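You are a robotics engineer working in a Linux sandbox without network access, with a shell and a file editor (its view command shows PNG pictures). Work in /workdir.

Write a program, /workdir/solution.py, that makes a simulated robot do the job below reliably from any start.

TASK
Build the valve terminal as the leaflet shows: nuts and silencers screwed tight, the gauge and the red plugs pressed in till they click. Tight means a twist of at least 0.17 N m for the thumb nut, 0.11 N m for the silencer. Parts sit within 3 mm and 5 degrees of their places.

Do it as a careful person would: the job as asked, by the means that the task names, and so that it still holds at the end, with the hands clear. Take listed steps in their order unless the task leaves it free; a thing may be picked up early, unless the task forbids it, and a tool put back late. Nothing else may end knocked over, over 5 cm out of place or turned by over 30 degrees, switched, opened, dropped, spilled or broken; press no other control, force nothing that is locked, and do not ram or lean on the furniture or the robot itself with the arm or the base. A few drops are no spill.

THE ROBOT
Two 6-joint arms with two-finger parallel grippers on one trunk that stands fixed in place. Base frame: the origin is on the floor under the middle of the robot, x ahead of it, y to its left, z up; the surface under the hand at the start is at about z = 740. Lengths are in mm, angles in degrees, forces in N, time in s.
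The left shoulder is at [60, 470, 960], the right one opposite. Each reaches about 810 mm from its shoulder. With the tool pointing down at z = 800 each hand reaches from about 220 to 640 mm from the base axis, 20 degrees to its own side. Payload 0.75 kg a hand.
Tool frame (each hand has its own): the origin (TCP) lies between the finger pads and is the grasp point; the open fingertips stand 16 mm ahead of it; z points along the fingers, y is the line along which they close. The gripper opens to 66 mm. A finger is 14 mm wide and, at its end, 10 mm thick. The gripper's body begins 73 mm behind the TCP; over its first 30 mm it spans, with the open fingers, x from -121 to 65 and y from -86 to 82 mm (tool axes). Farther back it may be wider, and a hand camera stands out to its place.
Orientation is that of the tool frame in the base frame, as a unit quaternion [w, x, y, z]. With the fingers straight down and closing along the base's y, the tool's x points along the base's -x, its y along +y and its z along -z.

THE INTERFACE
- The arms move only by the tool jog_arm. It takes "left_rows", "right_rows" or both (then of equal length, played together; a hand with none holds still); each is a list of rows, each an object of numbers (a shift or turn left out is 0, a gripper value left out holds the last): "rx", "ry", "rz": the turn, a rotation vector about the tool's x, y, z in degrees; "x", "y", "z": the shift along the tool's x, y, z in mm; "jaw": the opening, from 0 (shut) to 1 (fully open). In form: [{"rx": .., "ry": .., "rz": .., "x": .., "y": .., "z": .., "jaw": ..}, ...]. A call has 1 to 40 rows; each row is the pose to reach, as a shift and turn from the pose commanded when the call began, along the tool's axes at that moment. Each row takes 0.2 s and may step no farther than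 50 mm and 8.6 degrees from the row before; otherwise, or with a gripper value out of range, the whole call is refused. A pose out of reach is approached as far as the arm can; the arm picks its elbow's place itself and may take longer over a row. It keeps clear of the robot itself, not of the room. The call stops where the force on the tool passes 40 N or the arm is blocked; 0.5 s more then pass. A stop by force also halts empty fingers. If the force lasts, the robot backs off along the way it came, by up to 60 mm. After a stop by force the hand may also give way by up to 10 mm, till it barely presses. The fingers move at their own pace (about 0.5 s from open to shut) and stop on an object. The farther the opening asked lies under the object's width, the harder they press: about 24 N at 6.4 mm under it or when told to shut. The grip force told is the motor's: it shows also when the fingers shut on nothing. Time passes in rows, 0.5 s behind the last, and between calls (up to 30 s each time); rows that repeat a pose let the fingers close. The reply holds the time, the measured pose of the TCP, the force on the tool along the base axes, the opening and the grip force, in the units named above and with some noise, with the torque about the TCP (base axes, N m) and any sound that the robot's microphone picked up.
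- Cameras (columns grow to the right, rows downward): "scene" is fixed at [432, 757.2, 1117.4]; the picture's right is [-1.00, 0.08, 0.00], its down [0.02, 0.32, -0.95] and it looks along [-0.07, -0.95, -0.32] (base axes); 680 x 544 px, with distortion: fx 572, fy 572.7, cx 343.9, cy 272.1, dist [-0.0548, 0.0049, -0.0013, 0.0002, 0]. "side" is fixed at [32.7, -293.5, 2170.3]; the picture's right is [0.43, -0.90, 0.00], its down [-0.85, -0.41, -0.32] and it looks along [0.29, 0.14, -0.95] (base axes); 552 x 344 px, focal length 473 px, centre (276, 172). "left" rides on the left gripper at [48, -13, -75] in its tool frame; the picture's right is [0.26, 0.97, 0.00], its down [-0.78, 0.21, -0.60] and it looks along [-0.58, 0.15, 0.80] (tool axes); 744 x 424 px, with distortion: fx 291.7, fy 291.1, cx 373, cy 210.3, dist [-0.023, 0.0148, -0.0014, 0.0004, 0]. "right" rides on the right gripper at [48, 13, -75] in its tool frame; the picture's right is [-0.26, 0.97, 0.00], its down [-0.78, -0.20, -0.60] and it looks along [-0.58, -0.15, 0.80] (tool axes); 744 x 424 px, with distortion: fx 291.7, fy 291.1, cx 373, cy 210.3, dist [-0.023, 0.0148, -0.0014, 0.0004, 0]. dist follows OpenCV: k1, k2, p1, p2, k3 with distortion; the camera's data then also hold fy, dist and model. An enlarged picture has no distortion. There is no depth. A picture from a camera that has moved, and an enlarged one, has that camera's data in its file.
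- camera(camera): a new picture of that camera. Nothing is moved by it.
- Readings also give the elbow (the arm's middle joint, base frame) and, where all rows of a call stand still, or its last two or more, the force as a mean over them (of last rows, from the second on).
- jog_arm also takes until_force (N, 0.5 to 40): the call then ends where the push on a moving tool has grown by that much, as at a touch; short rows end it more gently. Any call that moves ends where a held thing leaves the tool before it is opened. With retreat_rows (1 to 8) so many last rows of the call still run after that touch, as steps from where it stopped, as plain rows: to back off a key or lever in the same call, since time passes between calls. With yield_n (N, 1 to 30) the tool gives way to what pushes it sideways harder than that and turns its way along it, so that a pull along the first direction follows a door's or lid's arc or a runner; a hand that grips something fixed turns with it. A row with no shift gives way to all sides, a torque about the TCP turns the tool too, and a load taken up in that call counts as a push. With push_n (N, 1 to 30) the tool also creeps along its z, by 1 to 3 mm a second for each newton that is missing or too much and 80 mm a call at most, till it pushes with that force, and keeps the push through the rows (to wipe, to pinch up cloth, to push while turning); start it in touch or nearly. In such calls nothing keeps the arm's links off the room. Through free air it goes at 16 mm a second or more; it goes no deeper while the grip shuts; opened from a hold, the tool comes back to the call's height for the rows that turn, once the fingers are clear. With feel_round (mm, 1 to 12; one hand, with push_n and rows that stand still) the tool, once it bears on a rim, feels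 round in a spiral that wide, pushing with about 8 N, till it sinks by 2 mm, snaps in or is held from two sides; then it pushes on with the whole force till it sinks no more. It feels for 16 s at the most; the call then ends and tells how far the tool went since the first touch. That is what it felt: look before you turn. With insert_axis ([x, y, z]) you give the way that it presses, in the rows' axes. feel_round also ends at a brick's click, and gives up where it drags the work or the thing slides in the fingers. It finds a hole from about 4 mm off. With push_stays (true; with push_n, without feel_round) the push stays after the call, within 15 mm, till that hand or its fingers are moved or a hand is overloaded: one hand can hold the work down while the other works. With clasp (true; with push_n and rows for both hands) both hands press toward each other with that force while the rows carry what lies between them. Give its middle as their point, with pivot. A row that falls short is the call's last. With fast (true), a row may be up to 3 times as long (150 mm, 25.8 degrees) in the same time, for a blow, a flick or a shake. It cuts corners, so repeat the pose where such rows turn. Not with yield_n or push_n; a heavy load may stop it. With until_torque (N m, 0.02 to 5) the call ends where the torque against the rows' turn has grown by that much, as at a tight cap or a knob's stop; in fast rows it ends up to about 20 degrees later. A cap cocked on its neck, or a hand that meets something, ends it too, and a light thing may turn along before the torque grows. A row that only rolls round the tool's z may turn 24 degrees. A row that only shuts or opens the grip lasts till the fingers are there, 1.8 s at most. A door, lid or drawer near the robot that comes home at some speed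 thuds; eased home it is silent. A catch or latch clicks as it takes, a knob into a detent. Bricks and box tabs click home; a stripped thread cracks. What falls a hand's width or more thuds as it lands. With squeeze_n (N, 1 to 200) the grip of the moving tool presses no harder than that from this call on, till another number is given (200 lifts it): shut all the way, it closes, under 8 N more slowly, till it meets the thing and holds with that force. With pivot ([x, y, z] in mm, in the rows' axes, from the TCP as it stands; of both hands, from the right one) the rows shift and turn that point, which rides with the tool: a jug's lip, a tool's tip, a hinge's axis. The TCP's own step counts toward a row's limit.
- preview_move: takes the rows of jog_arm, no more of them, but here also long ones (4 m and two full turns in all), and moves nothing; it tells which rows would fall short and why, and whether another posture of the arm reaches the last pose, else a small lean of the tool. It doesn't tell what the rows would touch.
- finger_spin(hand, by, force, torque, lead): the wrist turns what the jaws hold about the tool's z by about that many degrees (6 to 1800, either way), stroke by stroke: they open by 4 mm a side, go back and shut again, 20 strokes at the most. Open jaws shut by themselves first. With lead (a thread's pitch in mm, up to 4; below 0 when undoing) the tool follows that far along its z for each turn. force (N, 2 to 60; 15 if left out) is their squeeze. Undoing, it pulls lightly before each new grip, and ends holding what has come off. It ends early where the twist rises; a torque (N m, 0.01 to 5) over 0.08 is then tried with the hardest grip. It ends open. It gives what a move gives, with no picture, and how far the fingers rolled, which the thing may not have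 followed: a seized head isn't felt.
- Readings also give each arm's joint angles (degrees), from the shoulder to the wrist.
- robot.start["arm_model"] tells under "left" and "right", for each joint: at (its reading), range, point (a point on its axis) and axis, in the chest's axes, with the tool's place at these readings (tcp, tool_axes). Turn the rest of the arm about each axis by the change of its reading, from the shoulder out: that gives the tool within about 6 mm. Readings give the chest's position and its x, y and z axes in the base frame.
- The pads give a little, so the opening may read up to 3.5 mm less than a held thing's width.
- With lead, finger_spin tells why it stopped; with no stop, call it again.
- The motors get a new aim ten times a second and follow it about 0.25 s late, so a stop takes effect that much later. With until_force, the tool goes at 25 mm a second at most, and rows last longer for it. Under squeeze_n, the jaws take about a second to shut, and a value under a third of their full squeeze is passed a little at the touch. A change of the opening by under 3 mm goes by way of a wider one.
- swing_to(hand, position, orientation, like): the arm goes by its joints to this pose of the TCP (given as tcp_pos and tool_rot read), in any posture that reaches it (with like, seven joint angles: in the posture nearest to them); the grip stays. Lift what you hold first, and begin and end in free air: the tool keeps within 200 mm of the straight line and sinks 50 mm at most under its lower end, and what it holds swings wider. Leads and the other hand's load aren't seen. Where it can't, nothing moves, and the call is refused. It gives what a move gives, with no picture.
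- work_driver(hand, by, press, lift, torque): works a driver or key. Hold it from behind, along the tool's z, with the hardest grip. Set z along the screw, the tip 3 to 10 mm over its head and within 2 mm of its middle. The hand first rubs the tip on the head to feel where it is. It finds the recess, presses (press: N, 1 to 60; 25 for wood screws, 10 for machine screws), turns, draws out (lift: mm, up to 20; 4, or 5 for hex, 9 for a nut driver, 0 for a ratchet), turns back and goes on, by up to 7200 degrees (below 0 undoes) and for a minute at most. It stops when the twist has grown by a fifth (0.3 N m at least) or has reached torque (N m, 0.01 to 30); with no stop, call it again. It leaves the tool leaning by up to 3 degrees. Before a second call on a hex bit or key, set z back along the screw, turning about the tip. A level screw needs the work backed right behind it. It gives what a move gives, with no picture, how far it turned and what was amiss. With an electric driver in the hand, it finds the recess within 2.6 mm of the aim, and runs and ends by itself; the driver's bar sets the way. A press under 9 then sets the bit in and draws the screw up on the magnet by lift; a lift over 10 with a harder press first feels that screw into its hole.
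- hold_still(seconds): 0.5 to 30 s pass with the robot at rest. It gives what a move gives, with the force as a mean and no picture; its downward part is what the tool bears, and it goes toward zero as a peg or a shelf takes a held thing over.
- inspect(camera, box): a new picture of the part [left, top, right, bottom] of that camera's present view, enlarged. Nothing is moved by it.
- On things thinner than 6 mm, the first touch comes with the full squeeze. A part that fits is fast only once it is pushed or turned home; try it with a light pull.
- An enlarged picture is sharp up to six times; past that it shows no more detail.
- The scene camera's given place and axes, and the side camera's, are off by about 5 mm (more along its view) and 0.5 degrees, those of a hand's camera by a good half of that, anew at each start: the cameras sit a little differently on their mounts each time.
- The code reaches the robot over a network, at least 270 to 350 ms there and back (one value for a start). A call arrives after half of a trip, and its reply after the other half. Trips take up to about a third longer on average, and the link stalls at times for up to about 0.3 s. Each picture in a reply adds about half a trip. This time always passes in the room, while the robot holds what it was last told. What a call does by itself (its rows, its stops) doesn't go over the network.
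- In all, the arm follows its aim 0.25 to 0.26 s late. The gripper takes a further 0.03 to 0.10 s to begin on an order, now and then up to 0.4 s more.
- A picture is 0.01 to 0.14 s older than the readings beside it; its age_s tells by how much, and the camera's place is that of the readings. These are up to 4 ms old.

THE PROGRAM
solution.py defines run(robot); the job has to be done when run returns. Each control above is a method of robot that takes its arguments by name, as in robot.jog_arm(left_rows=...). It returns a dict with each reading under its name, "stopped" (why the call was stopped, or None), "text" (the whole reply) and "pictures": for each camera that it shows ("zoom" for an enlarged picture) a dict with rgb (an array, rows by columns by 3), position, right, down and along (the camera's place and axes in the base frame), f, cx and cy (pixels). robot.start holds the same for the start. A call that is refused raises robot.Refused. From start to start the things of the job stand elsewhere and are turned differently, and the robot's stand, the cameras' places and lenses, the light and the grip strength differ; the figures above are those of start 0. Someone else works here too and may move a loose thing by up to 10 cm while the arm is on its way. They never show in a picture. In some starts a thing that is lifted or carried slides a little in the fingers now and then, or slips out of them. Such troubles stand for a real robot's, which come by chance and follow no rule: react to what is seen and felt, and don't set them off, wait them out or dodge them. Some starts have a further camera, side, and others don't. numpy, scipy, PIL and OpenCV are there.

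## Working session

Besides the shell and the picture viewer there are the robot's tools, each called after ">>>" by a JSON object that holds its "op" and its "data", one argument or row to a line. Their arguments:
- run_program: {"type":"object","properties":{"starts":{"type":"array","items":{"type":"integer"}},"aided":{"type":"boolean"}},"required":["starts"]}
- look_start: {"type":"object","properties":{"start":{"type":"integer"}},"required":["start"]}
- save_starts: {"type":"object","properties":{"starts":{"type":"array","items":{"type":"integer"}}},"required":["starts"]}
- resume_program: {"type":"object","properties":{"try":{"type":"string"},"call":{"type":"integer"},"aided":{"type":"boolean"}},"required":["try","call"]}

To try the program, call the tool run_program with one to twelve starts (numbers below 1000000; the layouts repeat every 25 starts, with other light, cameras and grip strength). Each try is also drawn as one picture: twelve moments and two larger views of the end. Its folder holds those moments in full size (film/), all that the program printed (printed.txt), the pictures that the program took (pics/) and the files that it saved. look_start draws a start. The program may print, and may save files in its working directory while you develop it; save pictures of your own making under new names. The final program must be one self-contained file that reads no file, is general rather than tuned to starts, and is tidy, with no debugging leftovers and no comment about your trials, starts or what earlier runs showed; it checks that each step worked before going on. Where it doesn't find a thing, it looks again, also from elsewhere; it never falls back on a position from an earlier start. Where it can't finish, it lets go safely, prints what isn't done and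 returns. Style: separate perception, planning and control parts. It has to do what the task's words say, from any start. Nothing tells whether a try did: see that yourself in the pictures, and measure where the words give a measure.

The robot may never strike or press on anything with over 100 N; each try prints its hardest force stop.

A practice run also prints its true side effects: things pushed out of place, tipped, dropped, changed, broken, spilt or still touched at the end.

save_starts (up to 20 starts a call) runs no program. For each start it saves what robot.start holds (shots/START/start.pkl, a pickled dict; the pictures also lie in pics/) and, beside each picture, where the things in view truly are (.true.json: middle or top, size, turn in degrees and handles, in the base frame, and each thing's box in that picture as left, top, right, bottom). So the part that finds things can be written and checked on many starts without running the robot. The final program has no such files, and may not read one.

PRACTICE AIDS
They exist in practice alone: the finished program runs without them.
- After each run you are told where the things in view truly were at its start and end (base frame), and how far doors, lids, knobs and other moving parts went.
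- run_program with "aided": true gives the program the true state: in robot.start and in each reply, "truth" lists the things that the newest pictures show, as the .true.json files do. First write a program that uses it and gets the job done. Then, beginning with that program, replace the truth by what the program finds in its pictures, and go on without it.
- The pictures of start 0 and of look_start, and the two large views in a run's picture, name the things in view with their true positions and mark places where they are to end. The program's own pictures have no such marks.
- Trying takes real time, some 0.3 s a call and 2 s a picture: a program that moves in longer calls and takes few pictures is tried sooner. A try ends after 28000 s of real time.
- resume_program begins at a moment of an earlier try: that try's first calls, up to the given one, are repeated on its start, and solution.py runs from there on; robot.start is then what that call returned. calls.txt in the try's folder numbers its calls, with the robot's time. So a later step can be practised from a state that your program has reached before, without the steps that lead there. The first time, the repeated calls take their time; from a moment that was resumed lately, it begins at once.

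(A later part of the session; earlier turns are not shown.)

View /workdir/tmp/o.png

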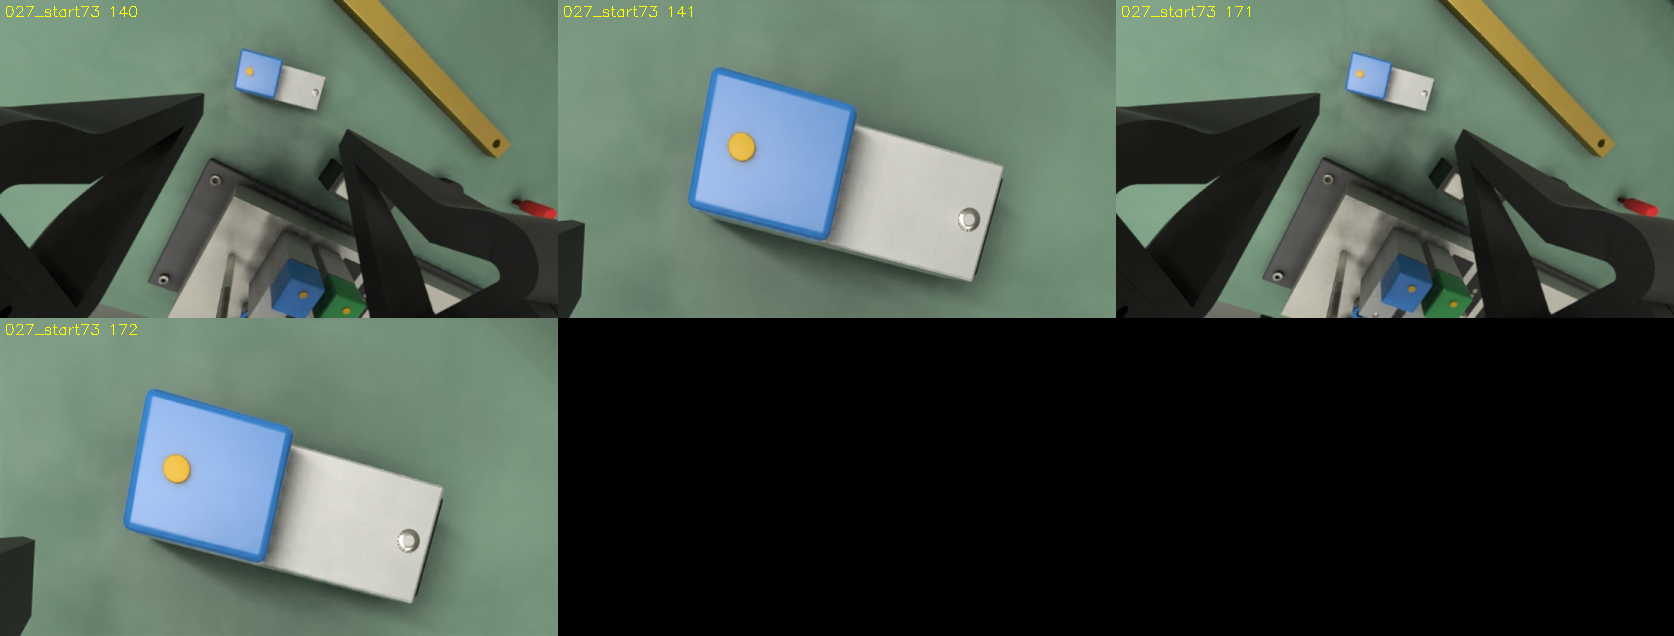

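```bash
cd /workdir && wc -l src/* && ls runs | tail -15
```

```text
   239 src/10_geometry.py
   169 src/20_parts.py
    80 src/25_robot.py
   252 src/30_fit.py
   212 src/35_detect.py
   125 src/42_calibration.py
   102 src/44_world.py
   142 src/46_eye.py
   291 src/50_plan.py
   260 src/60_arm.py
   347 src/70_skills.py
   228 src/80_job.py
  2447 total
025_start65
025_start66
026_start0
027_start67
027_start69
027_start70
027_start73
027_start74
027_start78
027_start80
027_start82
027_start83
027_start87
027_start88
027_start89
```

```bash
cd /workdir && cat src/20*.py src/25*.py
```

```text
# ======================================================================================
# The things of the job. A part's origin is the middle of its foot; z is up when it stands.
# The station's origin lies on the manifold's top face under the middle valve, with the ports toward -x.
# ======================================================================================

TABLE_TOP = 740.0
MANIFOLD_HEIGHT = 36.0
VALVE_PLACES = (56.0, 28.0, 0.0, -28.0, -56.0)
PORTS = (-47.0, -71.0)
PORT_TOP = 10.0
PIN_TOP = 7.5
STUDS = ((-10.0, 90.0), (-10.0, -90.0))
STUD_TOP = 53.5
EXHAUSTS = ((12.0, -140.0), (-66.0, -140.0))
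GAUGE_PORT = (-27.0, -180.0)
DIAL_HEIGHT, ARC_RADIUS, ARC_ANGLE = 34.8, 13.0, 13.5
MAT_X, MAT_Y = (-130.0, 550.0), (-800.0, 360.0)

MAT, ALUMINIUM, STEEL, GREY = (98, 125, 112), (200, 200, 198), (150, 150, 140), (162, 167, 169)
DARK, BLACK, WHITE, HOLE = (68, 69, 71), (48, 48, 49), (216, 216, 214), (85, 85, 80)
BLUE, GREEN, ORANGE, RED = (64, 126, 196), (70, 152, 90), (208, 98, 66), (188, 48, 52)
BRASS, OLIVE, BRONZE, YELLOW = (164, 139, 68), (88, 102, 52), (158, 116, 68), (210, 165, 40)


def manifold_shape():
    solids = [block((-84, 34), (-204, 110), (-30, 0), ALUMINIUM),
              block((-90, 42), (-233, 139), (-MANIFOLD_HEIGHT, -30), DARK)]
    for y in VALVE_PLACES:
        solids.append(paint(rectangle((-26, 26), (y - 10.5, y + 10.5), 0), DARK))
        solids += [paint(circle(2.2, 0.05, (x, y), 12), STEEL) for x in (2, -4, -10)]
        solids += [rod(2, (0, PIN_TOP), HOLE, (x, y), 1.2, 12) for x in (-19, 12)]
        for x in PORTS:
            solids += [rod(6.8, (0, 8), ALUMINIUM, (x, y), corners=16), rod(7.2, (8, PORT_TOP), BLUE, (x, y)),
                       paint(circle(3.3, PORT_TOP, (x, y), 16), HOLE)]
    solids += [rod(3, (0, STUD_TOP), STEEL, at, corners=16) for at in STUDS]
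    solids += [paint(circle(5.2, 0, at), HOLE) for at in EXHAUSTS]
    return Shape(solids + [paint(circle(4.4, 0, GAUGE_PORT), HOLE)])


def leaflet_shape():
    """A board that leans back along x, cut into level strips."""
    rims = [rectangle((x - 96, x - 92), (-210, 210), x * 265 / 188) for x in np.linspace(0, 188, 20)]
    return Shape([Solid(low, high, WHITE) for low, high in zip(rims, rims[1:])])


def valve_shape(colour):
    return Shape([block((3.8, 27), (-10.7, 10.7), (30, 45.3), colour), block((-27, 27), (-11, 11), (0, 30), GREY),
                  block((-27.6, -27), (-10, 10), (3, 25.7), BLACK), paint(circle(2, 45.3, (20.7, 0), 12), YELLOW)])


MANIFOLD = manifold_shape()
BENCH = Shape([block(MAT_X, MAT_Y, (-MANIFOLD_HEIGHT - 20, -MANIFOLD_HEIGHT), MAT),
               block((-32, 142), (-407, -289), (-MANIFOLD_HEIGHT, -20), GREY)])
LEAFLET = leaflet_shape()


@dataclass
class Pinch:
    """Where the pads may meet a part: the line along which they close, a point on it and the width there."""
    axis: np.ndarray
    point: tuple
    width: float


@dataclass(eq=False)
class Kind:
    """A sort of part. Its shape's first solid has the colour that gives it away.

    `ups` are its own directions that may point up when it rests, and `alike` is the turn about z
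    after which it fits its seat just the same (0 for any turn)."""
    name: str
    shape: Shape
    ups: tuple
    pinches: tuple
    alike: float
    is_round: bool = False

    def rests(self):
        """Its poses at rest on a level face, with its middle over the origin."""
        frames = [pose(rotation=turn_between(up, Z)) for up in self.ups]
        return [moved(frame, -np.r_[apply(frame, self.shape.middle)[:2], self.shape.lowest(frame)]) for frame in frames]


BLOCK_PINCHES = (*(Pinch(Y, (x, 0, 22), 22) for x in (0, -15, 15)), Pinch(X, (0, 0, 22), 54))


def valve_kind(name, colour):
    return Kind(name, valve_shape(colour), (Z, Y, -Y, X, -X, np.array([0.445, 0, -0.895])),
                BLOCK_PINCHES, 360)


BLUE_VALVE = valve_kind("blue valve", BLUE)
GREEN_VALVE = valve_kind("green valve", GREEN)
ORANGE_VALVE = valve_kind("orange valve", ORANGE)
BLANK = Kind("blanking block",
             Shape([block((-27, 27), (-11, 11), (0, 30), BLACK), block((8.2, 24.2), (-8.1, 8.1), (30, 33.4), WHITE)]),
             (Z, Y, -Y, X, -X, np.array([0.096, 0, -0.995])), BLOCK_PINCHES, 360)
BAR = Kind("clamp bar",
           Shape([block((-8, 8), (-102, 102), (0, 10), BRASS)]
                 + [paint(circle(3.7, 10, (0, y)), (70, 55, 25)) for y in (90, -90)]),
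           (Z, X), (Pinch(X, (0, 0, 6.2), 16), Pinch(Z, (0, 0, 5), 10)), 180)
NUT = Kind("thumb nut",
           Shape([rod(12.2, (7, 18.2), BLACK), rod(7.5, (0, 7), BLACK),
                  paint(circle(3.3, 18.2, corners=16), (8, 8, 8))]),
           (Z, X, -Z), (Pinch(Y, (0, 0, 12.6), 24.4), Pinch(Z, (0, 0, 9.1), 18.2)), 0, True)
SILENCER = Kind("silencer",
                Shape([rod(8.5, (22.5, 43.2), BRONZE, top_radius=6.3), rod(9.8, (7.6, 22.5), OLIVE),
                       rod(4.9, (0, 7.6), OLIVE), rod(6.3, (43.2, 45), BRONZE, top_radius=4.7)]),
                (Z, X), (Pinch(Y, (0, 0, 17), 19.6), Pinch(Z, (0, 0, 22.5), 45)), 0, True)
GAUGE = Kind("gauge",
             Shape([rod(17.9, (17, DIAL_HEIGHT), BLACK, corners=32), rod(3.7, (0, 8), OLIVE), rod(6.4, (8, 17), OLIVE),
                    paint(circle(15.9, DIAL_HEIGHT, corners=32), WHITE)]),
             (Z, X, -Z), (Pinch(Y, (0, 0, 26), 35.8), Pinch(Z, (0, 0, 17.4), 34.8)), 360, True)
PLUG = Kind("red plug",
            Shape([rod(6, (8.8, 25.6), RED), rod(2.8, (0, 8.8), RED), rod(6, (25.6, 27), RED, top_radius=4.7)]),
            (Z, X, -Z), (Pinch(Y, (0, 0, 19), 12), Pinch(Z, (0, 0, 13.5), 27)), 0, True)
KINDS = (BLUE_VALVE, GREEN_VALVE, ORANGE_VALVE, BAR, BLANK, GAUGE, SILENCER, PLUG, NUT)


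@dataclass
class Thread:
    """How far above its seat a screw's thread starts, how high on it the fingertips go, and the twist that is tight."""
    length: float
    hold: float
    twist: float
    pitch: float = 1.0


@dataclass(eq=False)
class Step:
    """One part of the leaflet: its seat in the station, how far above it the part enters, how it is fixed,
    and by how much the hand that brings it may slant."""
    kind: Kind
    where: str
    seat: np.ndarray
    entry: float
    fixing: str
    slant: float
    thread: Thread = None

    def __str__(self):
        return f"the {self.kind.name} {self.where}"

    @property
    def start_height(self):
        """How far above its seat the part stands once it has been brought there."""
        return self.thread.length if self.thread else 0.0

    def sits_right(self, offset):
        """Whether a part with this pose in the seat's frame is in its seat, or on the thread to it."""
        alike = self.kind.alike
        skew = (heading(offset[:, 0]) + alike / 2) % alike - alike / 2 if alike else 0.0
        return (np.hypot(*offset[:2, 3]) < 2.5 and offset[2, 3] < self.start_height + 2.5
                and angle_between(offset[:3, 2], Z) < 4.5 and abs(skew) < 4.5)


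VALVE_STEPS = [Step(kind, f"on place {index + 1}", pose((0, VALVE_PLACES[index], 0)), PIN_TOP, "set", 31)
               for kind, index in ((BLUE_VALVE, 0), (GREEN_VALVE, 1), (BLUE_VALVE, 3), (ORANGE_VALVE, 4), (BLANK, 2))]
BAR_STEP = Step(BAR, "over the studs", pose((STUDS[0][0], 0, 30)), STUD_TOP - 30, "set", 31)
NUT_STEPS = [Step(NUT, f"on the {side} stud", pose((*at, 40)), STUD_TOP - 40, "screw", 16, Thread(6.0, 10.0, 0.17))
             for side, at in zip(("left", "right"), STUDS)]
SILENCER_STEPS = [Step(SILENCER, f"in the {side} exhaust", pose((*at, -7)), 7, "screw", 2, Thread(4.1, 13.0, 0.11))
                  for side, at in zip(("far", "near"), EXHAUSTS)]
GAUGE_STEP = Step(GAUGE, "in its port", pose((*GAUGE_PORT, -8)), 8, "press", 2)
PLUG_STEPS = [Step(PLUG, f"in the {side} port of the blanked place", pose((x, 0, 1.2)), PORT_TOP - 1.2, "press", 2)
              for side, x in zip(("far", "near"), PORTS)]
STEPS = [*VALVE_STEPS, BAR_STEP, *NUT_STEPS, *SILENCER_STEPS, GAUGE_STEP, *PLUG_STEPS]


# ======================================================================================
# The robot: the shape of a hand in the tool's frame, and the kinematics of an arm
# ======================================================================================

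HANDS = ("left", "right")
FULL_OPENING = 66.0
FINGERTIP = 16.6
UPPER_ARM = (59.55, 300.0)
FOREARM = 300.0
WRIST_TO_TCP = 199.6

DECK = Shape([block((0, 170), (-700, 700), (TABLE_TOP, 835), BLACK)])
HOUSING = [block((-35, 35), (-80, 80), (-105, -73), BLACK), block((33, 65), (-26, 26), (-102, -72), BLACK),
           block((-121, -35), (-25, 25), (-145, -97), BLACK), block((-42, 42), (-42, 42), (-240, -105), BLACK)]
FINGER_ENDS = [block((-7, 7), y, (-6, FINGERTIP - 0.1), BLACK) for y in ((-10, -0.1), (0.1, 10))]


def finger_solids(opening):
    """Both fingers, from their tips back to the housing."""
    sections = [(FINGERTIP, 5.2, 5.2, 0.4, 2.3), (-24, 17.4, 14.5, 3.5, 19), (-34, 25, 19, 5, 25), (-70, 31, 28, 7, 28)]
    solids = []
    for side in (np.eye(4), yawed(180)):
        rings = [apply(side, np.c_[[-wide, wide, narrow, -narrow], opening / 2 + np.repeat([inner, outer], 2), [z] * 4])
                 for z, wide, narrow, inner, outer in sections]
        solids += [Solid(back, front, BLACK) for front, back in itertools.pairwise(rings)]
    return solids


def hand_pose(position, yaw=0.0, tilt=0.0):
    """The tool pointing down with its camera toward the robot, then tilted to point ahead, then turned about z."""
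    return pose(position, about(Z, yaw) @ about(Y, 180.0 - tilt))


class Linkage:
    """The nominal arm. Joints: waist, shoulder, elbow, forearm roll, wrist pitch, wrist roll."""

    def __init__(self, hand, start):
        model = start["arm_model"][hand]
        self.shoulder = np.array(model["point"][1]) + np.round(start["chest position"])
        self.sense = np.array([1, 1, 1, 1, 1, 1]) if hand == "right" else np.array([-1, 1, 1, -1, 1, -1])

    def _places(self, joints):
        q = joints * self.sense
        upper = about(Z, q[0]) @ about(Y, q[1])
        elbow = self.shoulder + upper @ [UPPER_ARM[0], 0, UPPER_ARM[1]]
        fore = upper @ about(Y, q[2]) @ about(Z, q[3])
        wrist = elbow + FOREARM * fore[:, 2]
        tool = fore @ about(Y, q[4]) @ about(Z, q[5])
        return pose(elbow, upper), pose(wrist, fore), pose(wrist + WRIST_TO_TCP * tool[:, 2], tool)

    def forward(self, joints):
        return self._places(joints)[2]

    @staticmethod
    def reach(joints):
        """How far out from the shoulder the wrist is."""
        shoulder, elbow = np.radians(joints[1:3])
        return UPPER_ARM[0] * np.cos(shoulder) + UPPER_ARM[1] * np.sin(shoulder) + FOREARM * np.sin(shoulder + elbow)

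    def twists(self, joints):
        """How one degree of each joint moves the tool: six columns of twists in the base frame."""
        elbow, wrist, tool = (frame[:3].T for frame in self._places(joints))
        axes = np.array([Z, elbow[1], elbow[1], wrist[2], wrist[1], tool[2]]) * self.sense[:, None]
        places = np.array([self.shoulder, self.shoulder, elbow[3], wrist[3], wrist[3], wrist[3]])
        return np.c_[np.radians(np.cross(places, axes)), axes].T

    def backward(self, tools, near=None):
        """Joint angles for poses of the tool, elbow up and wrist bent down; the arm stretches for those too far."""
        x, y, z = np.moveaxis(tools[..., :3, 3] - WRIST_TO_TCP * tools[..., :3, 2] - self.shoulder, -1, 0)
        upper, offset = np.hypot(*UPPER_ARM), np.arctan2(*UPPER_ARM)
        bend = np.arccos(np.clip((x * x + y * y + z * z - upper ** 2 - FOREARM ** 2) / (2 * upper * FOREARM), -1, 1))
        lean = np.arctan2(np.hypot(x, y), z) - np.arctan2(FOREARM * np.sin(bend), upper + FOREARM * np.cos(bend))
        arm = np.degrees([np.arctan2(y, x), lean - offset, bend + offset])
        rest = about(Y, -arm[1] - arm[2]) @ about(Z, -arm[0]) @ tools[..., :3, :3]
        wrist = np.degrees([np.arctan2(rest[..., 1, 2], rest[..., 0, 2]), np.arccos(np.clip(rest[..., 2, 2], -1, 1)),
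                            np.arctan2(rest[..., 2, 1], -rest[..., 2, 0])])
        joints = np.moveaxis(np.concatenate([arm, wrist]), 0, -1) * self.sense
        return joints if near is None else near + wrap(joints - near)
```

```bash
cd /workdir && cat src/10*.py src/44*.py src/46*.py
```

```text
import contextlib
import functools
import itertools
from dataclasses import dataclass

import cv2
import numpy as np
from scipy.ndimage import maximum_filter1d, uniform_filter1d
from scipy.optimize import nnls
from scipy.spatial.transform import Rotation


# ======================================================================================
# Geometry: poses are 4 x 4 matrices; lengths in mm, angles in degrees
# ======================================================================================

X, Y, Z = np.eye(3)


def turn(vector):
    """Rotation matrix of a rotation vector in degrees."""
    return cv2.Rodrigues(np.radians(np.asarray(vector, float)))[0]


def turn_vector(rotation):
    return np.degrees(Rotation.from_matrix(rotation).as_rotvec())


def about(axis, angles):
    """Rotation matrices about a unit axis, one for each angle."""
    angles = np.radians(angles)[..., None, None]
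    return (np.cos(angles) * np.eye(3) + np.sin(angles) * np.cross(np.eye(3), axis)
            + (1 - np.cos(angles)) * np.outer(axis, axis))


def pose(position=(0, 0, 0), rotation=np.eye(3)):
    result = np.zeros(np.broadcast_shapes(np.shape(position)[:-1], rotation.shape[:-2]) + (4, 4))
    result[..., :3, :3], result[..., :3, 3], result[..., 3, 3] = rotation, position, 1
    return result


def turned(axis, angles):
    return pose(rotation=about(axis, angles))


def yawed(angles):
    return turned(Z, angles)


def inverse(frame):
    back = frame[:3, :3].T
    return pose(-back @ frame[:3, 3], back)


def apply(frames, points):
    """Points given in a frame, or in each of a stack of frames, as seen from outside."""
    points = np.asarray(points, float) @ np.swapaxes(frames[..., :3, :3], -1, -2)
    return points + (frames[:3, 3] if frames.ndim == 2 else frames[:, None, :3, 3])


def moved(frame, shift):
    return pose(shift) @ frame


def raised(frame, height):
    return moved(frame, np.multiply.outer(height, Z))


def twist_pose(twist):
    """Pose of six numbers: a shift and a rotation vector."""
    return pose(twist[:3], turn(twist[3:]))


def pose_twist(frame):
    return np.r_[frame[:3, 3], turn_vector(frame[:3, :3])]


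def adjoint(frame):
    """Turns a small twist in `frame` into the same motion in the frame that it is given in."""
    result = np.kron(np.eye(2), frame[:3, :3])
    result[:3, 3:] = np.radians(np.cross(frame[:3, 3], frame[:3, :3].T).T)
    return result


def spread(*deviations):
    return np.diag(np.square(deviations))


def unit(vector):
    return vector / np.maximum(np.linalg.norm(vector, axis=-1, keepdims=True), 1e-9)


def angle_between(a, b):
    return float(np.degrees(np.arccos(np.clip(unit(a) @ unit(b), -1, 1))))


def heading(vector):
    return float(np.degrees(np.arctan2(vector[1], vector[0])))


def wrap(angle):
    return (angle + 180.0) % 360.0 - 180.0


def turn_between(a, b):
    """The smallest turn that brings direction a onto direction b, as a rotation matrix."""
    axis = np.cross(a, b)
    return turn(angle_between(a, b) * (unit(axis) if np.linalg.norm(axis) > 1e-9 else Y))


def grid(*lines):
    """All combinations of the values, one to a row."""
    return np.stack(np.meshgrid(*lines, indexing="ij"), -1).reshape(-1, len(lines)).astype(float)


def span(reach, step):
    return np.arange(-round(reach / step), round(reach / step) + 1) * step


@dataclass
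class Solid:
    """A convex piece between two parallel polygons whose corners run anticlockwise about z."""
    bottom: np.ndarray
    top: np.ndarray
    colour: tuple
    painted: bool = False


def rectangle(x, y, z):
    return np.array([[x[0], y[0], z], [x[1], y[0], z], [x[1], y[1], z], [x[0], y[1], z]], float)


def circle(radius, z, at=(0, 0), corners=24):
    angles = np.arange(corners) * 2 * np.pi / corners
    radius = radius * 2 / (1 + np.cos(np.pi / corners))
    return np.c_[at[0] + radius * np.cos(angles), at[1] + radius * np.sin(angles), np.full(corners, z)]


def block(x, y, z, colour):
    return Solid(rectangle(x, y, z[0]), rectangle(x, y, z[1]), colour)


def rod(radius, z, colour, at=(0, 0), top_radius=None, corners=24):
    return Solid(circle(radius, z[0], at, corners), circle(top_radius or radius, z[1], at, corners), colour)


def paint(outline, colour):
    """A flat mark, such as a gasket or the mouth of a hole, on a level face."""
    return Solid(outline - 0.02 * Z, outline + 0.05 * Z, colour, painted=True)


class Shape:
    """A union of convex solids that casts rays and lists its visible edges."""

    def __init__(self, solids):
        self.solids = solids
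        most = max(len(solid.top) for solid in solids) + 2
        planes, ends, sides, owners = [], [], [], []
        for index, solid in enumerate(solids):
            low, high = solid.bottom, solid.top
            count = len(low)
            this, after = np.arange(count), (np.arange(count) + 1) % count
            normals = np.r_[unit(np.cross(low[after] - low, high - low)), [-Z, Z]]
            faces = np.c_[normals, -np.sum(normals * np.r_[low, low[:1], high[:1]], axis=1)]
            planes.append(faces[np.minimum(np.arange(most), count + 1)])
            lid = np.full(count, count + 1)
            groups = [(high, high[after], lid if solid.painted else this, lid)]
            if not solid.painted:
                groups += [(low, low[after], this, lid - 1), (low[after], high[after], this, after)]
            for start, end, first, second in groups:
                ends.append(np.stack([start, end], 1))
                sides.append(np.stack([faces[first], faces[second]], 1))
                owners.append(np.full(count, index))
        self.planes = np.array(planes)
        self.edge_ends, self.edge_sides, self.edge_owner = map(np.concatenate, (ends, sides, owners))
        bend = np.sum(self.edge_sides[:, 0, :3] * self.edge_sides[:, 1, :3], axis=1)
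        self.edge_sharp = (bend < 0.5) | (bend > 0.99999)
        corners = [np.r_[solid.bottom, solid.top] for solid in solids]
        self.corners = np.concatenate(corners)
        self.centres = np.array([points.mean(0) for points in corners])
        self.radii = np.array([np.linalg.norm(points - points.mean(0), axis=1).max() for points in corners])
        self.colours = np.array([solid.colour for solid in solids], float)
        self.middle = (self.corners.min(0) + self.corners.max(0)) / 2
        self.radius = float(np.linalg.norm(self.corners - self.middle, axis=1).max())

    def lowest(self, frame):
        """The height of its lowest point when it has that pose."""
        return apply(frame, self.corners)[:, 2].min()

    def cast(self, origin, rays):
        """For each ray: the multiple of it at which it first hits, the solid hit and the normal there."""
        depth = np.full(len(rays), np.inf)
        solid = np.full(len(rays), -1)
        normal = np.zeros((len(rays), 3))
        towards = self.centres - origin
        ahead = unit(rays) @ towards.T
        ray, piece = np.nonzero((np.sum(towards ** 2, 1) - ahead ** 2 < self.radii ** 2) & (ahead > -self.radii))
        if len(ray) == 0:
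            return depth, solid, normal
        height = (self.planes[..., :3] @ origin + self.planes[..., 3])[piece]
        slope = np.einsum("nfk,nk->nf", self.planes[piece, :, :3], rays[ray])
        slope[slope == 0] = 1e-12
        crossing = -height / slope
        entries = np.where(slope < 0, crossing, -np.inf)
        face = entries.argmax(1)
        enter = entries[np.arange(len(face)), face]
        hit = np.nonzero((enter < np.where(slope > 0, crossing, np.inf).min(1)) & (enter > 0))[0]
        hit = hit[np.argsort(-enter[hit])]
        depth[ray[hit]] = enter[hit]
        solid[ray[hit]] = piece[hit]
        normal[ray[hit]] = self.planes[piece[hit], face[hit], :3]
        return depth, solid, normal

    def facing_edges(self, eye):
        """Indices of the outline and of the sharp edges that face the eye."""
        facing = self.edge_sides[..., :3] @ eye + self.edge_sides[..., 3] > 0
        return np.nonzero((facing[:, 0] != facing[:, 1]) | (facing.all(1) & self.edge_sharp))[0]


def skin(solids, step):
    """The solids' corners and points all over their faces, about `step` apart."""
    def between(first, last):
        return np.linspace(first, last, int(np.linalg.norm(last - first, axis=-1).max() * 2 / step) + 2).reshape(-1, 3)

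    points = [np.r_[solid.bottom, solid.top] for solid in solids if len(solid.top) == 4]
    corners = sum(map(len, points))
    for solid in solids:
        count = int(np.linalg.norm(solid.bottom - np.roll(solid.bottom, 1, axis=0), axis=1).max() * 2 / step) + 2
        bottom, top = (np.linspace(ring, np.roll(ring, 1, axis=0), count).reshape(-1, 3)
                       for ring in (solid.bottom, solid.top))
        points += [between(bottom, top), between(bottom, bottom.mean(0)), between(top, top.mean(0))]
    points = np.concatenate(points)
    return points[np.union1d(np.arange(corners), np.unique(np.round(points / step), axis=0, return_index=True)[1])]


@dataclass
class Body:
    shape: Shape
    frame: np.ndarray


# ======================================================================================
# Perception: what is known of the table
# ======================================================================================

@dataclass(eq=False)
class Part:
    kind: Kind
    frame: np.ndarray


class World:
    """The station, the leaflet and the loose parts.

    `seated` tells for each step whose part is in place how far above its seat it stands. `turned_home` holds the
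    steps whose parts have been screwed down, and `fast` those whose parts have clicked in or been found tight."""

    def __init__(self, calibration):
        self.calibration = calibration
        self.leaflet = None
        self.loose = []
        self.seated = {}
        self.turned_home = set()
        self.fast = set()

    @property
    def station(self):
        return self.calibration.station

    def fixtures(self, without=None):
        return ([Body(shape, self.station) for shape in (MANIFOLD, BENCH) if shape is not without]
                + [Body(step.kind.shape, self.station @ raised(step.seat, height))
                   for step, height in self.seated.items() if step is not without])

    def bodies(self, without=None):
        """All that is known, save one shape, seated step or loose part."""
        return (self.fixtures(without) + ([] if self.leaflet is None else [Body(LEAFLET, self.leaflet)])
                + [Body(part.kind.shape, part.frame) for part in self.loose if part is not without])

    def wanted(self, kind):
        """How many parts of this kind should still lie about."""
        return sum(step.kind is kind and step not in self.seated for step in STEPS)

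    def loose_of(self, kind):
        return [part for part in self.loose if part.kind is kind]

    def astray(self, step):
        """The loose parts of the step's kind that lie on its seat, though not as they should."""
        seat = apply(self.station @ step.seat, step.kind.shape.middle)
        return [part for part in self.loose_of(step.kind)
                if np.linalg.norm((apply(part.frame, part.kind.shape.middle) - seat)[:2]) < 13]

    def expect_seated(self, step):
        """Takes the step's part to be in place till a look tells otherwise."""
        self.loose = [part for part in self.loose if part not in self.astray(step)]
        self.seated.setdefault(step, step.start_height)

    def see_height(self, step, height):
        """A picture is less exact than a count of turns, so it overrules only one that is clearly wrong."""
        if step.thread and abs(height - self.seated[step]) > 2.5:
            self.seated[step] = float(np.clip(height - 0.5, 0, step.start_height))

    def unseat(self, step, offset):
        """The step's part is not in place: it lies at that pose in the seat's frame, or (None) somewhere else."""
        del self.seated[step]
        self.turned_home.discard(step)
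        self.fast.discard(step)
        if offset is not None:
            self.loose.append(Part(step.kind, self.station @ step.seat @ offset))

    def is_done(self, step):
        return step in self.seated and (step.fixing == "set" or step in self.fast)

    def neighbour(self, part):
        """The loose part that lies closest to this one's middle, if any lies near enough to be in a hand's way."""
        middle = apply(part.frame, part.kind.shape.middle)
        gaps = {other: np.linalg.norm(apply(other.frame, skin(other.kind.shape.solids, 12)) - middle, axis=1).min()
                for other in self.loose if other is not part}
        return min((other for other in gaps if gaps[other] < 75), key=gaps.get, default=None)

    def levels_under(self, eye, ray):
        """The heights of the level faces on which a thing may rest that is seen along the ray."""
        levels = []
        for solid in MANIFOLD.solids[:2] + BENCH.solids[::-1]:
            level = apply(self.station, solid.top[0])[2]
            point = apply(inverse(self.station), eye + ray * (level + 12 - eye[2]) / ray[2])[:2]
            inside = min(np.min(point - solid.top[0, :2]), np.min(solid.top[2, :2] - point))
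            levels += [level] * bool(inside > -3)
            if inside > 15:
                break
        return levels

    def take_stock(self, views):
        """Finds the leaflet and all loose parts anew."""
        found = find_leaflet(views, self.station)
        self.leaflet = self.leaflet if found is None else found
        if self.leaflet is not None:
            for view in views:
                view.add(Body(LEAFLET, self.leaflet), colours_known=False)
        self.loose = [Part(kind, frame) for kind in KINDS if self.wanted(kind)
                      for frame in find_parts(views, kind, self.wanted(kind), self.levels_under)]


class Eye:
    """What the camera on one hand tells of the station, of a loose part and of the part in the hand."""

    def __init__(self, robot, arm, world):
        self.robot, self.arm, self.world = robot, arm, world
        self.hand, self.calibration = arm.hand, world.calibration
        self.mat_colour = np.array(MAT)
        self.pictures = []

    @property
    def camera(self):
        return self.calibration.camera(self.hand, self.arm.joints)

    def _fingers(self):
        return Body(Shape(finger_solids(self.arm.opening)), self.arm.tool)

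    def shoot(self, focus=None, margin=14.0):
        """Takes a picture, and an enlarged one of what it shows of the body in focus."""
        wide = Picture(self.robot.camera(camera=self.hand)["pictures"][self.hand])
        self.arm.joints = self.calibration.joints_of_picture(self.hand, wide, self.arm.joints)
        if wide.mat_colour() is not None:
            self.mat_colour = wide.mat_colour()
        self.pictures = [wide]
        if focus is not None:
            shape = focus.shape
            around = shape.middle + (shape.corners - shape.middle) * (1 + margin / shape.radius)
            pixels = wide.project(apply(inverse(self.camera) @ focus.frame, around))
            self._enlarge(pixels[wide.shows(pixels, -40)])
        for picture in self.pictures:
            picture.balance(self.mat_colour)

    def _enlarge(self, pixels):
        whole = self.pictures[0].size
        share = np.max(np.ptp(pixels, axis=0) / whole) if len(pixels) else 1.0
        if share < 0.85:
            size = whole * max(share, 1 / 6)
            corner = np.clip((pixels.min(0) + pixels.max(0) - size) / 2, 0, whole - size)
            box = np.r_[corner, corner + size].round().astype(int).tolist()
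            self.pictures.append(Picture(self.robot.inspect(camera=self.hand, box=box)["pictures"]["zoom"]))

    def view(self):
        """A new wide picture in which to look for loose parts."""
        self.shoot()
        view = View(self.pictures[0], self.camera)
        view.add(self._fingers(), colours_known=False)
        for body in self.world.fixtures():
            view.add(body)
        return view

    def _fit(self, shape, guess, prior, others, slack, pictures=None):
        """Fits a shape to the last pictures; `guess` and `others` are given in the base frame, the fit in the camera's."""
        back = inverse(self.camera)
        others = [Body(body.shape, back @ body.frame) for body in others + [self._fingers()]]
        fit = fit_shape(pictures or self.pictures, shape, back @ guess, prior, others, back[:3, 2], slack)
        note_fit(self, shape, back @ guess, fit, others)
        return fit

    def _fit_part(self, kind, tries, axes, others, slack, is_resting=False):
        """The pose of a part, or None. Each guess is tried with its doubt along these axes till one fits well.

        The first guess is favoured, and for a resting part so is a pose that neither hovers nor sinks."""
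        best, best_merit = None, 0.45
        for index, (guess, doubt) in enumerate(tries):
            into_part = np.kron(np.eye(2), guess[:3, :3].T @ axes)
            fit = self._fit(kind.shape, guess, into_part @ spread(*doubt) @ into_part.T, others,
                            max(slack, 2 * doubt[0]), self.pictures[::-1])
            hovering = abs(kind.shape.lowest(self.camera @ fit.frame) - kind.shape.lowest(guess)) * is_resting
            merit = fit.support - 0.12 * bool(index) - 0.035 * max(hovering - 2, 0)
            if merit > best_merit and fit.samples >= 40:
                best, best_merit = fit.frame, merit
            if best_merit > 0.72:
                break
        if kind is GAUGE and best is not None and best[:3, 2] @ unit(best[:3, 3]) < -0.3:
            best = best @ yawed(dial_turn(self.pictures[-1], best))
        return None if best is None else self.camera @ best

    def station(self, held=()):
        """The station's pose as the last pictures show it, or None. Each sighting improves the calibration."""
        if self.calibration.knows(self.hand):
            seen, prior = self.calibration.expect(self.hand, self.arm.joints)
        else:
            seen, prior = find_port_grid(self.pictures[0], self.camera), spread(4, 4, 8, 5, 8, 2)
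            if seen is None:
                return None
        for slack in (2 * np.sqrt(prior[0, 0] + prior[1, 1]), 3):
            shift = self.camera @ seen @ inverse(self.world.station)
            others = [Body(body.shape, shift @ body.frame) for body in self.world.fixtures(without=MANIFOLD)]
            fit = self._fit(MANIFOLD, self.camera @ seen, prior, others + list(held), slack)
            seen = fit.frame
            if slack < 4 and fit.support > 0.72:
                self.calibration.learn(self.hand, self.arm.joints, fit)
                return self.camera @ fit.frame
        return None

    def loose_part(self, part):
        """Where and how a loose part lies, from near by; None when it is not there."""
        kind = part.kind
        self.shoot(Body(kind.shape, part.frame))
        tries = [(part.frame, (5, 5, 1.5, 0.4, 0.4, 5)), (part.frame, (7, 7, 4, 5, 5, 10))]
        spot = pose((*apply(part.frame, kind.shape.middle)[:2], kind.shape.lowest(part.frame)))
        for rest in kind.rests() if kind.is_round else ():
            yaws = [0] if abs(rest[2, 2]) > 0.9 else range(0, 360, 40)
            tries += [(spot @ yawed(yaw) @ rest, (5, 5, 1.5, 1, 1, 15)) for yaw in yaws]
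        frame = self._fit_part(kind, tries, np.eye(3), self.world.bodies(without=part), 10, is_resting=True)
        note_truth("loose", part.kind, frame, self)
        return frame

    def shoot_load(self, load):
        self.shoot(load, margin=18)

    def station_past(self, load):
        """The station's pose in new pictures of the held part, or else the pose that is known."""
        in_tool = inverse(self.arm.tool) @ load.frame
        self.shoot_load(load)
        station = self.station([Body(load.shape, self.arm.tool @ in_tool)])
        return self.world.station if station is None else station

    def held_part(self, kind, guess):
        """Where the last pictures show the part in the hand; None when they don't."""
        tool = self.arm.tool
        doubts = [(1.5, 0.7, 0.7 if kind.is_round else 1.5, 0.7, 2, 2), (5, 1.5, 5, 2, 10, 6)]
        frame = self._fit_part(kind, [(guess, doubt) for doubt in doubts], tool[:3, :3], self.world.bodies(), 3)
        if frame is not None and kind in (NUT, PLUG):
            # The fingers hide its sides, so the picture gives its direction but not its distance.
            middle, expected = (apply(place, kind.shape.middle) for place in (frame, guess))
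            ray = middle - self.camera[:3, 3]
            frame = moved(frame, ray * ((expected - middle) @ tool[:3, 2]) / (ray @ tool[:3, 2]))
        note_truth("held", kind, frame, self)
        return frame

    def seated_part(self, step):
        """The pose of the step's part in the frame of its seat; None when it isn't near where it should be."""
        place = raised(step.seat, self.world.seated[step])
        self.shoot(Body(step.kind.shape, self.world.station @ place))
        station = self.station()
        station = self.world.station if station is None else station
        tries = [(station @ place, doubt) for doubt in ((0.4, 0.4, 2, 1.5, 1.5, 1.5), (4, 4, 6, 8, 8, 8))]
        frame = self._fit_part(step.kind, tries, np.eye(3), self.world.bodies(without=step), 3)
        note_truth("seat", step.kind, frame, self)
        return None if frame is None else inverse(station @ step.seat) @ frame
```

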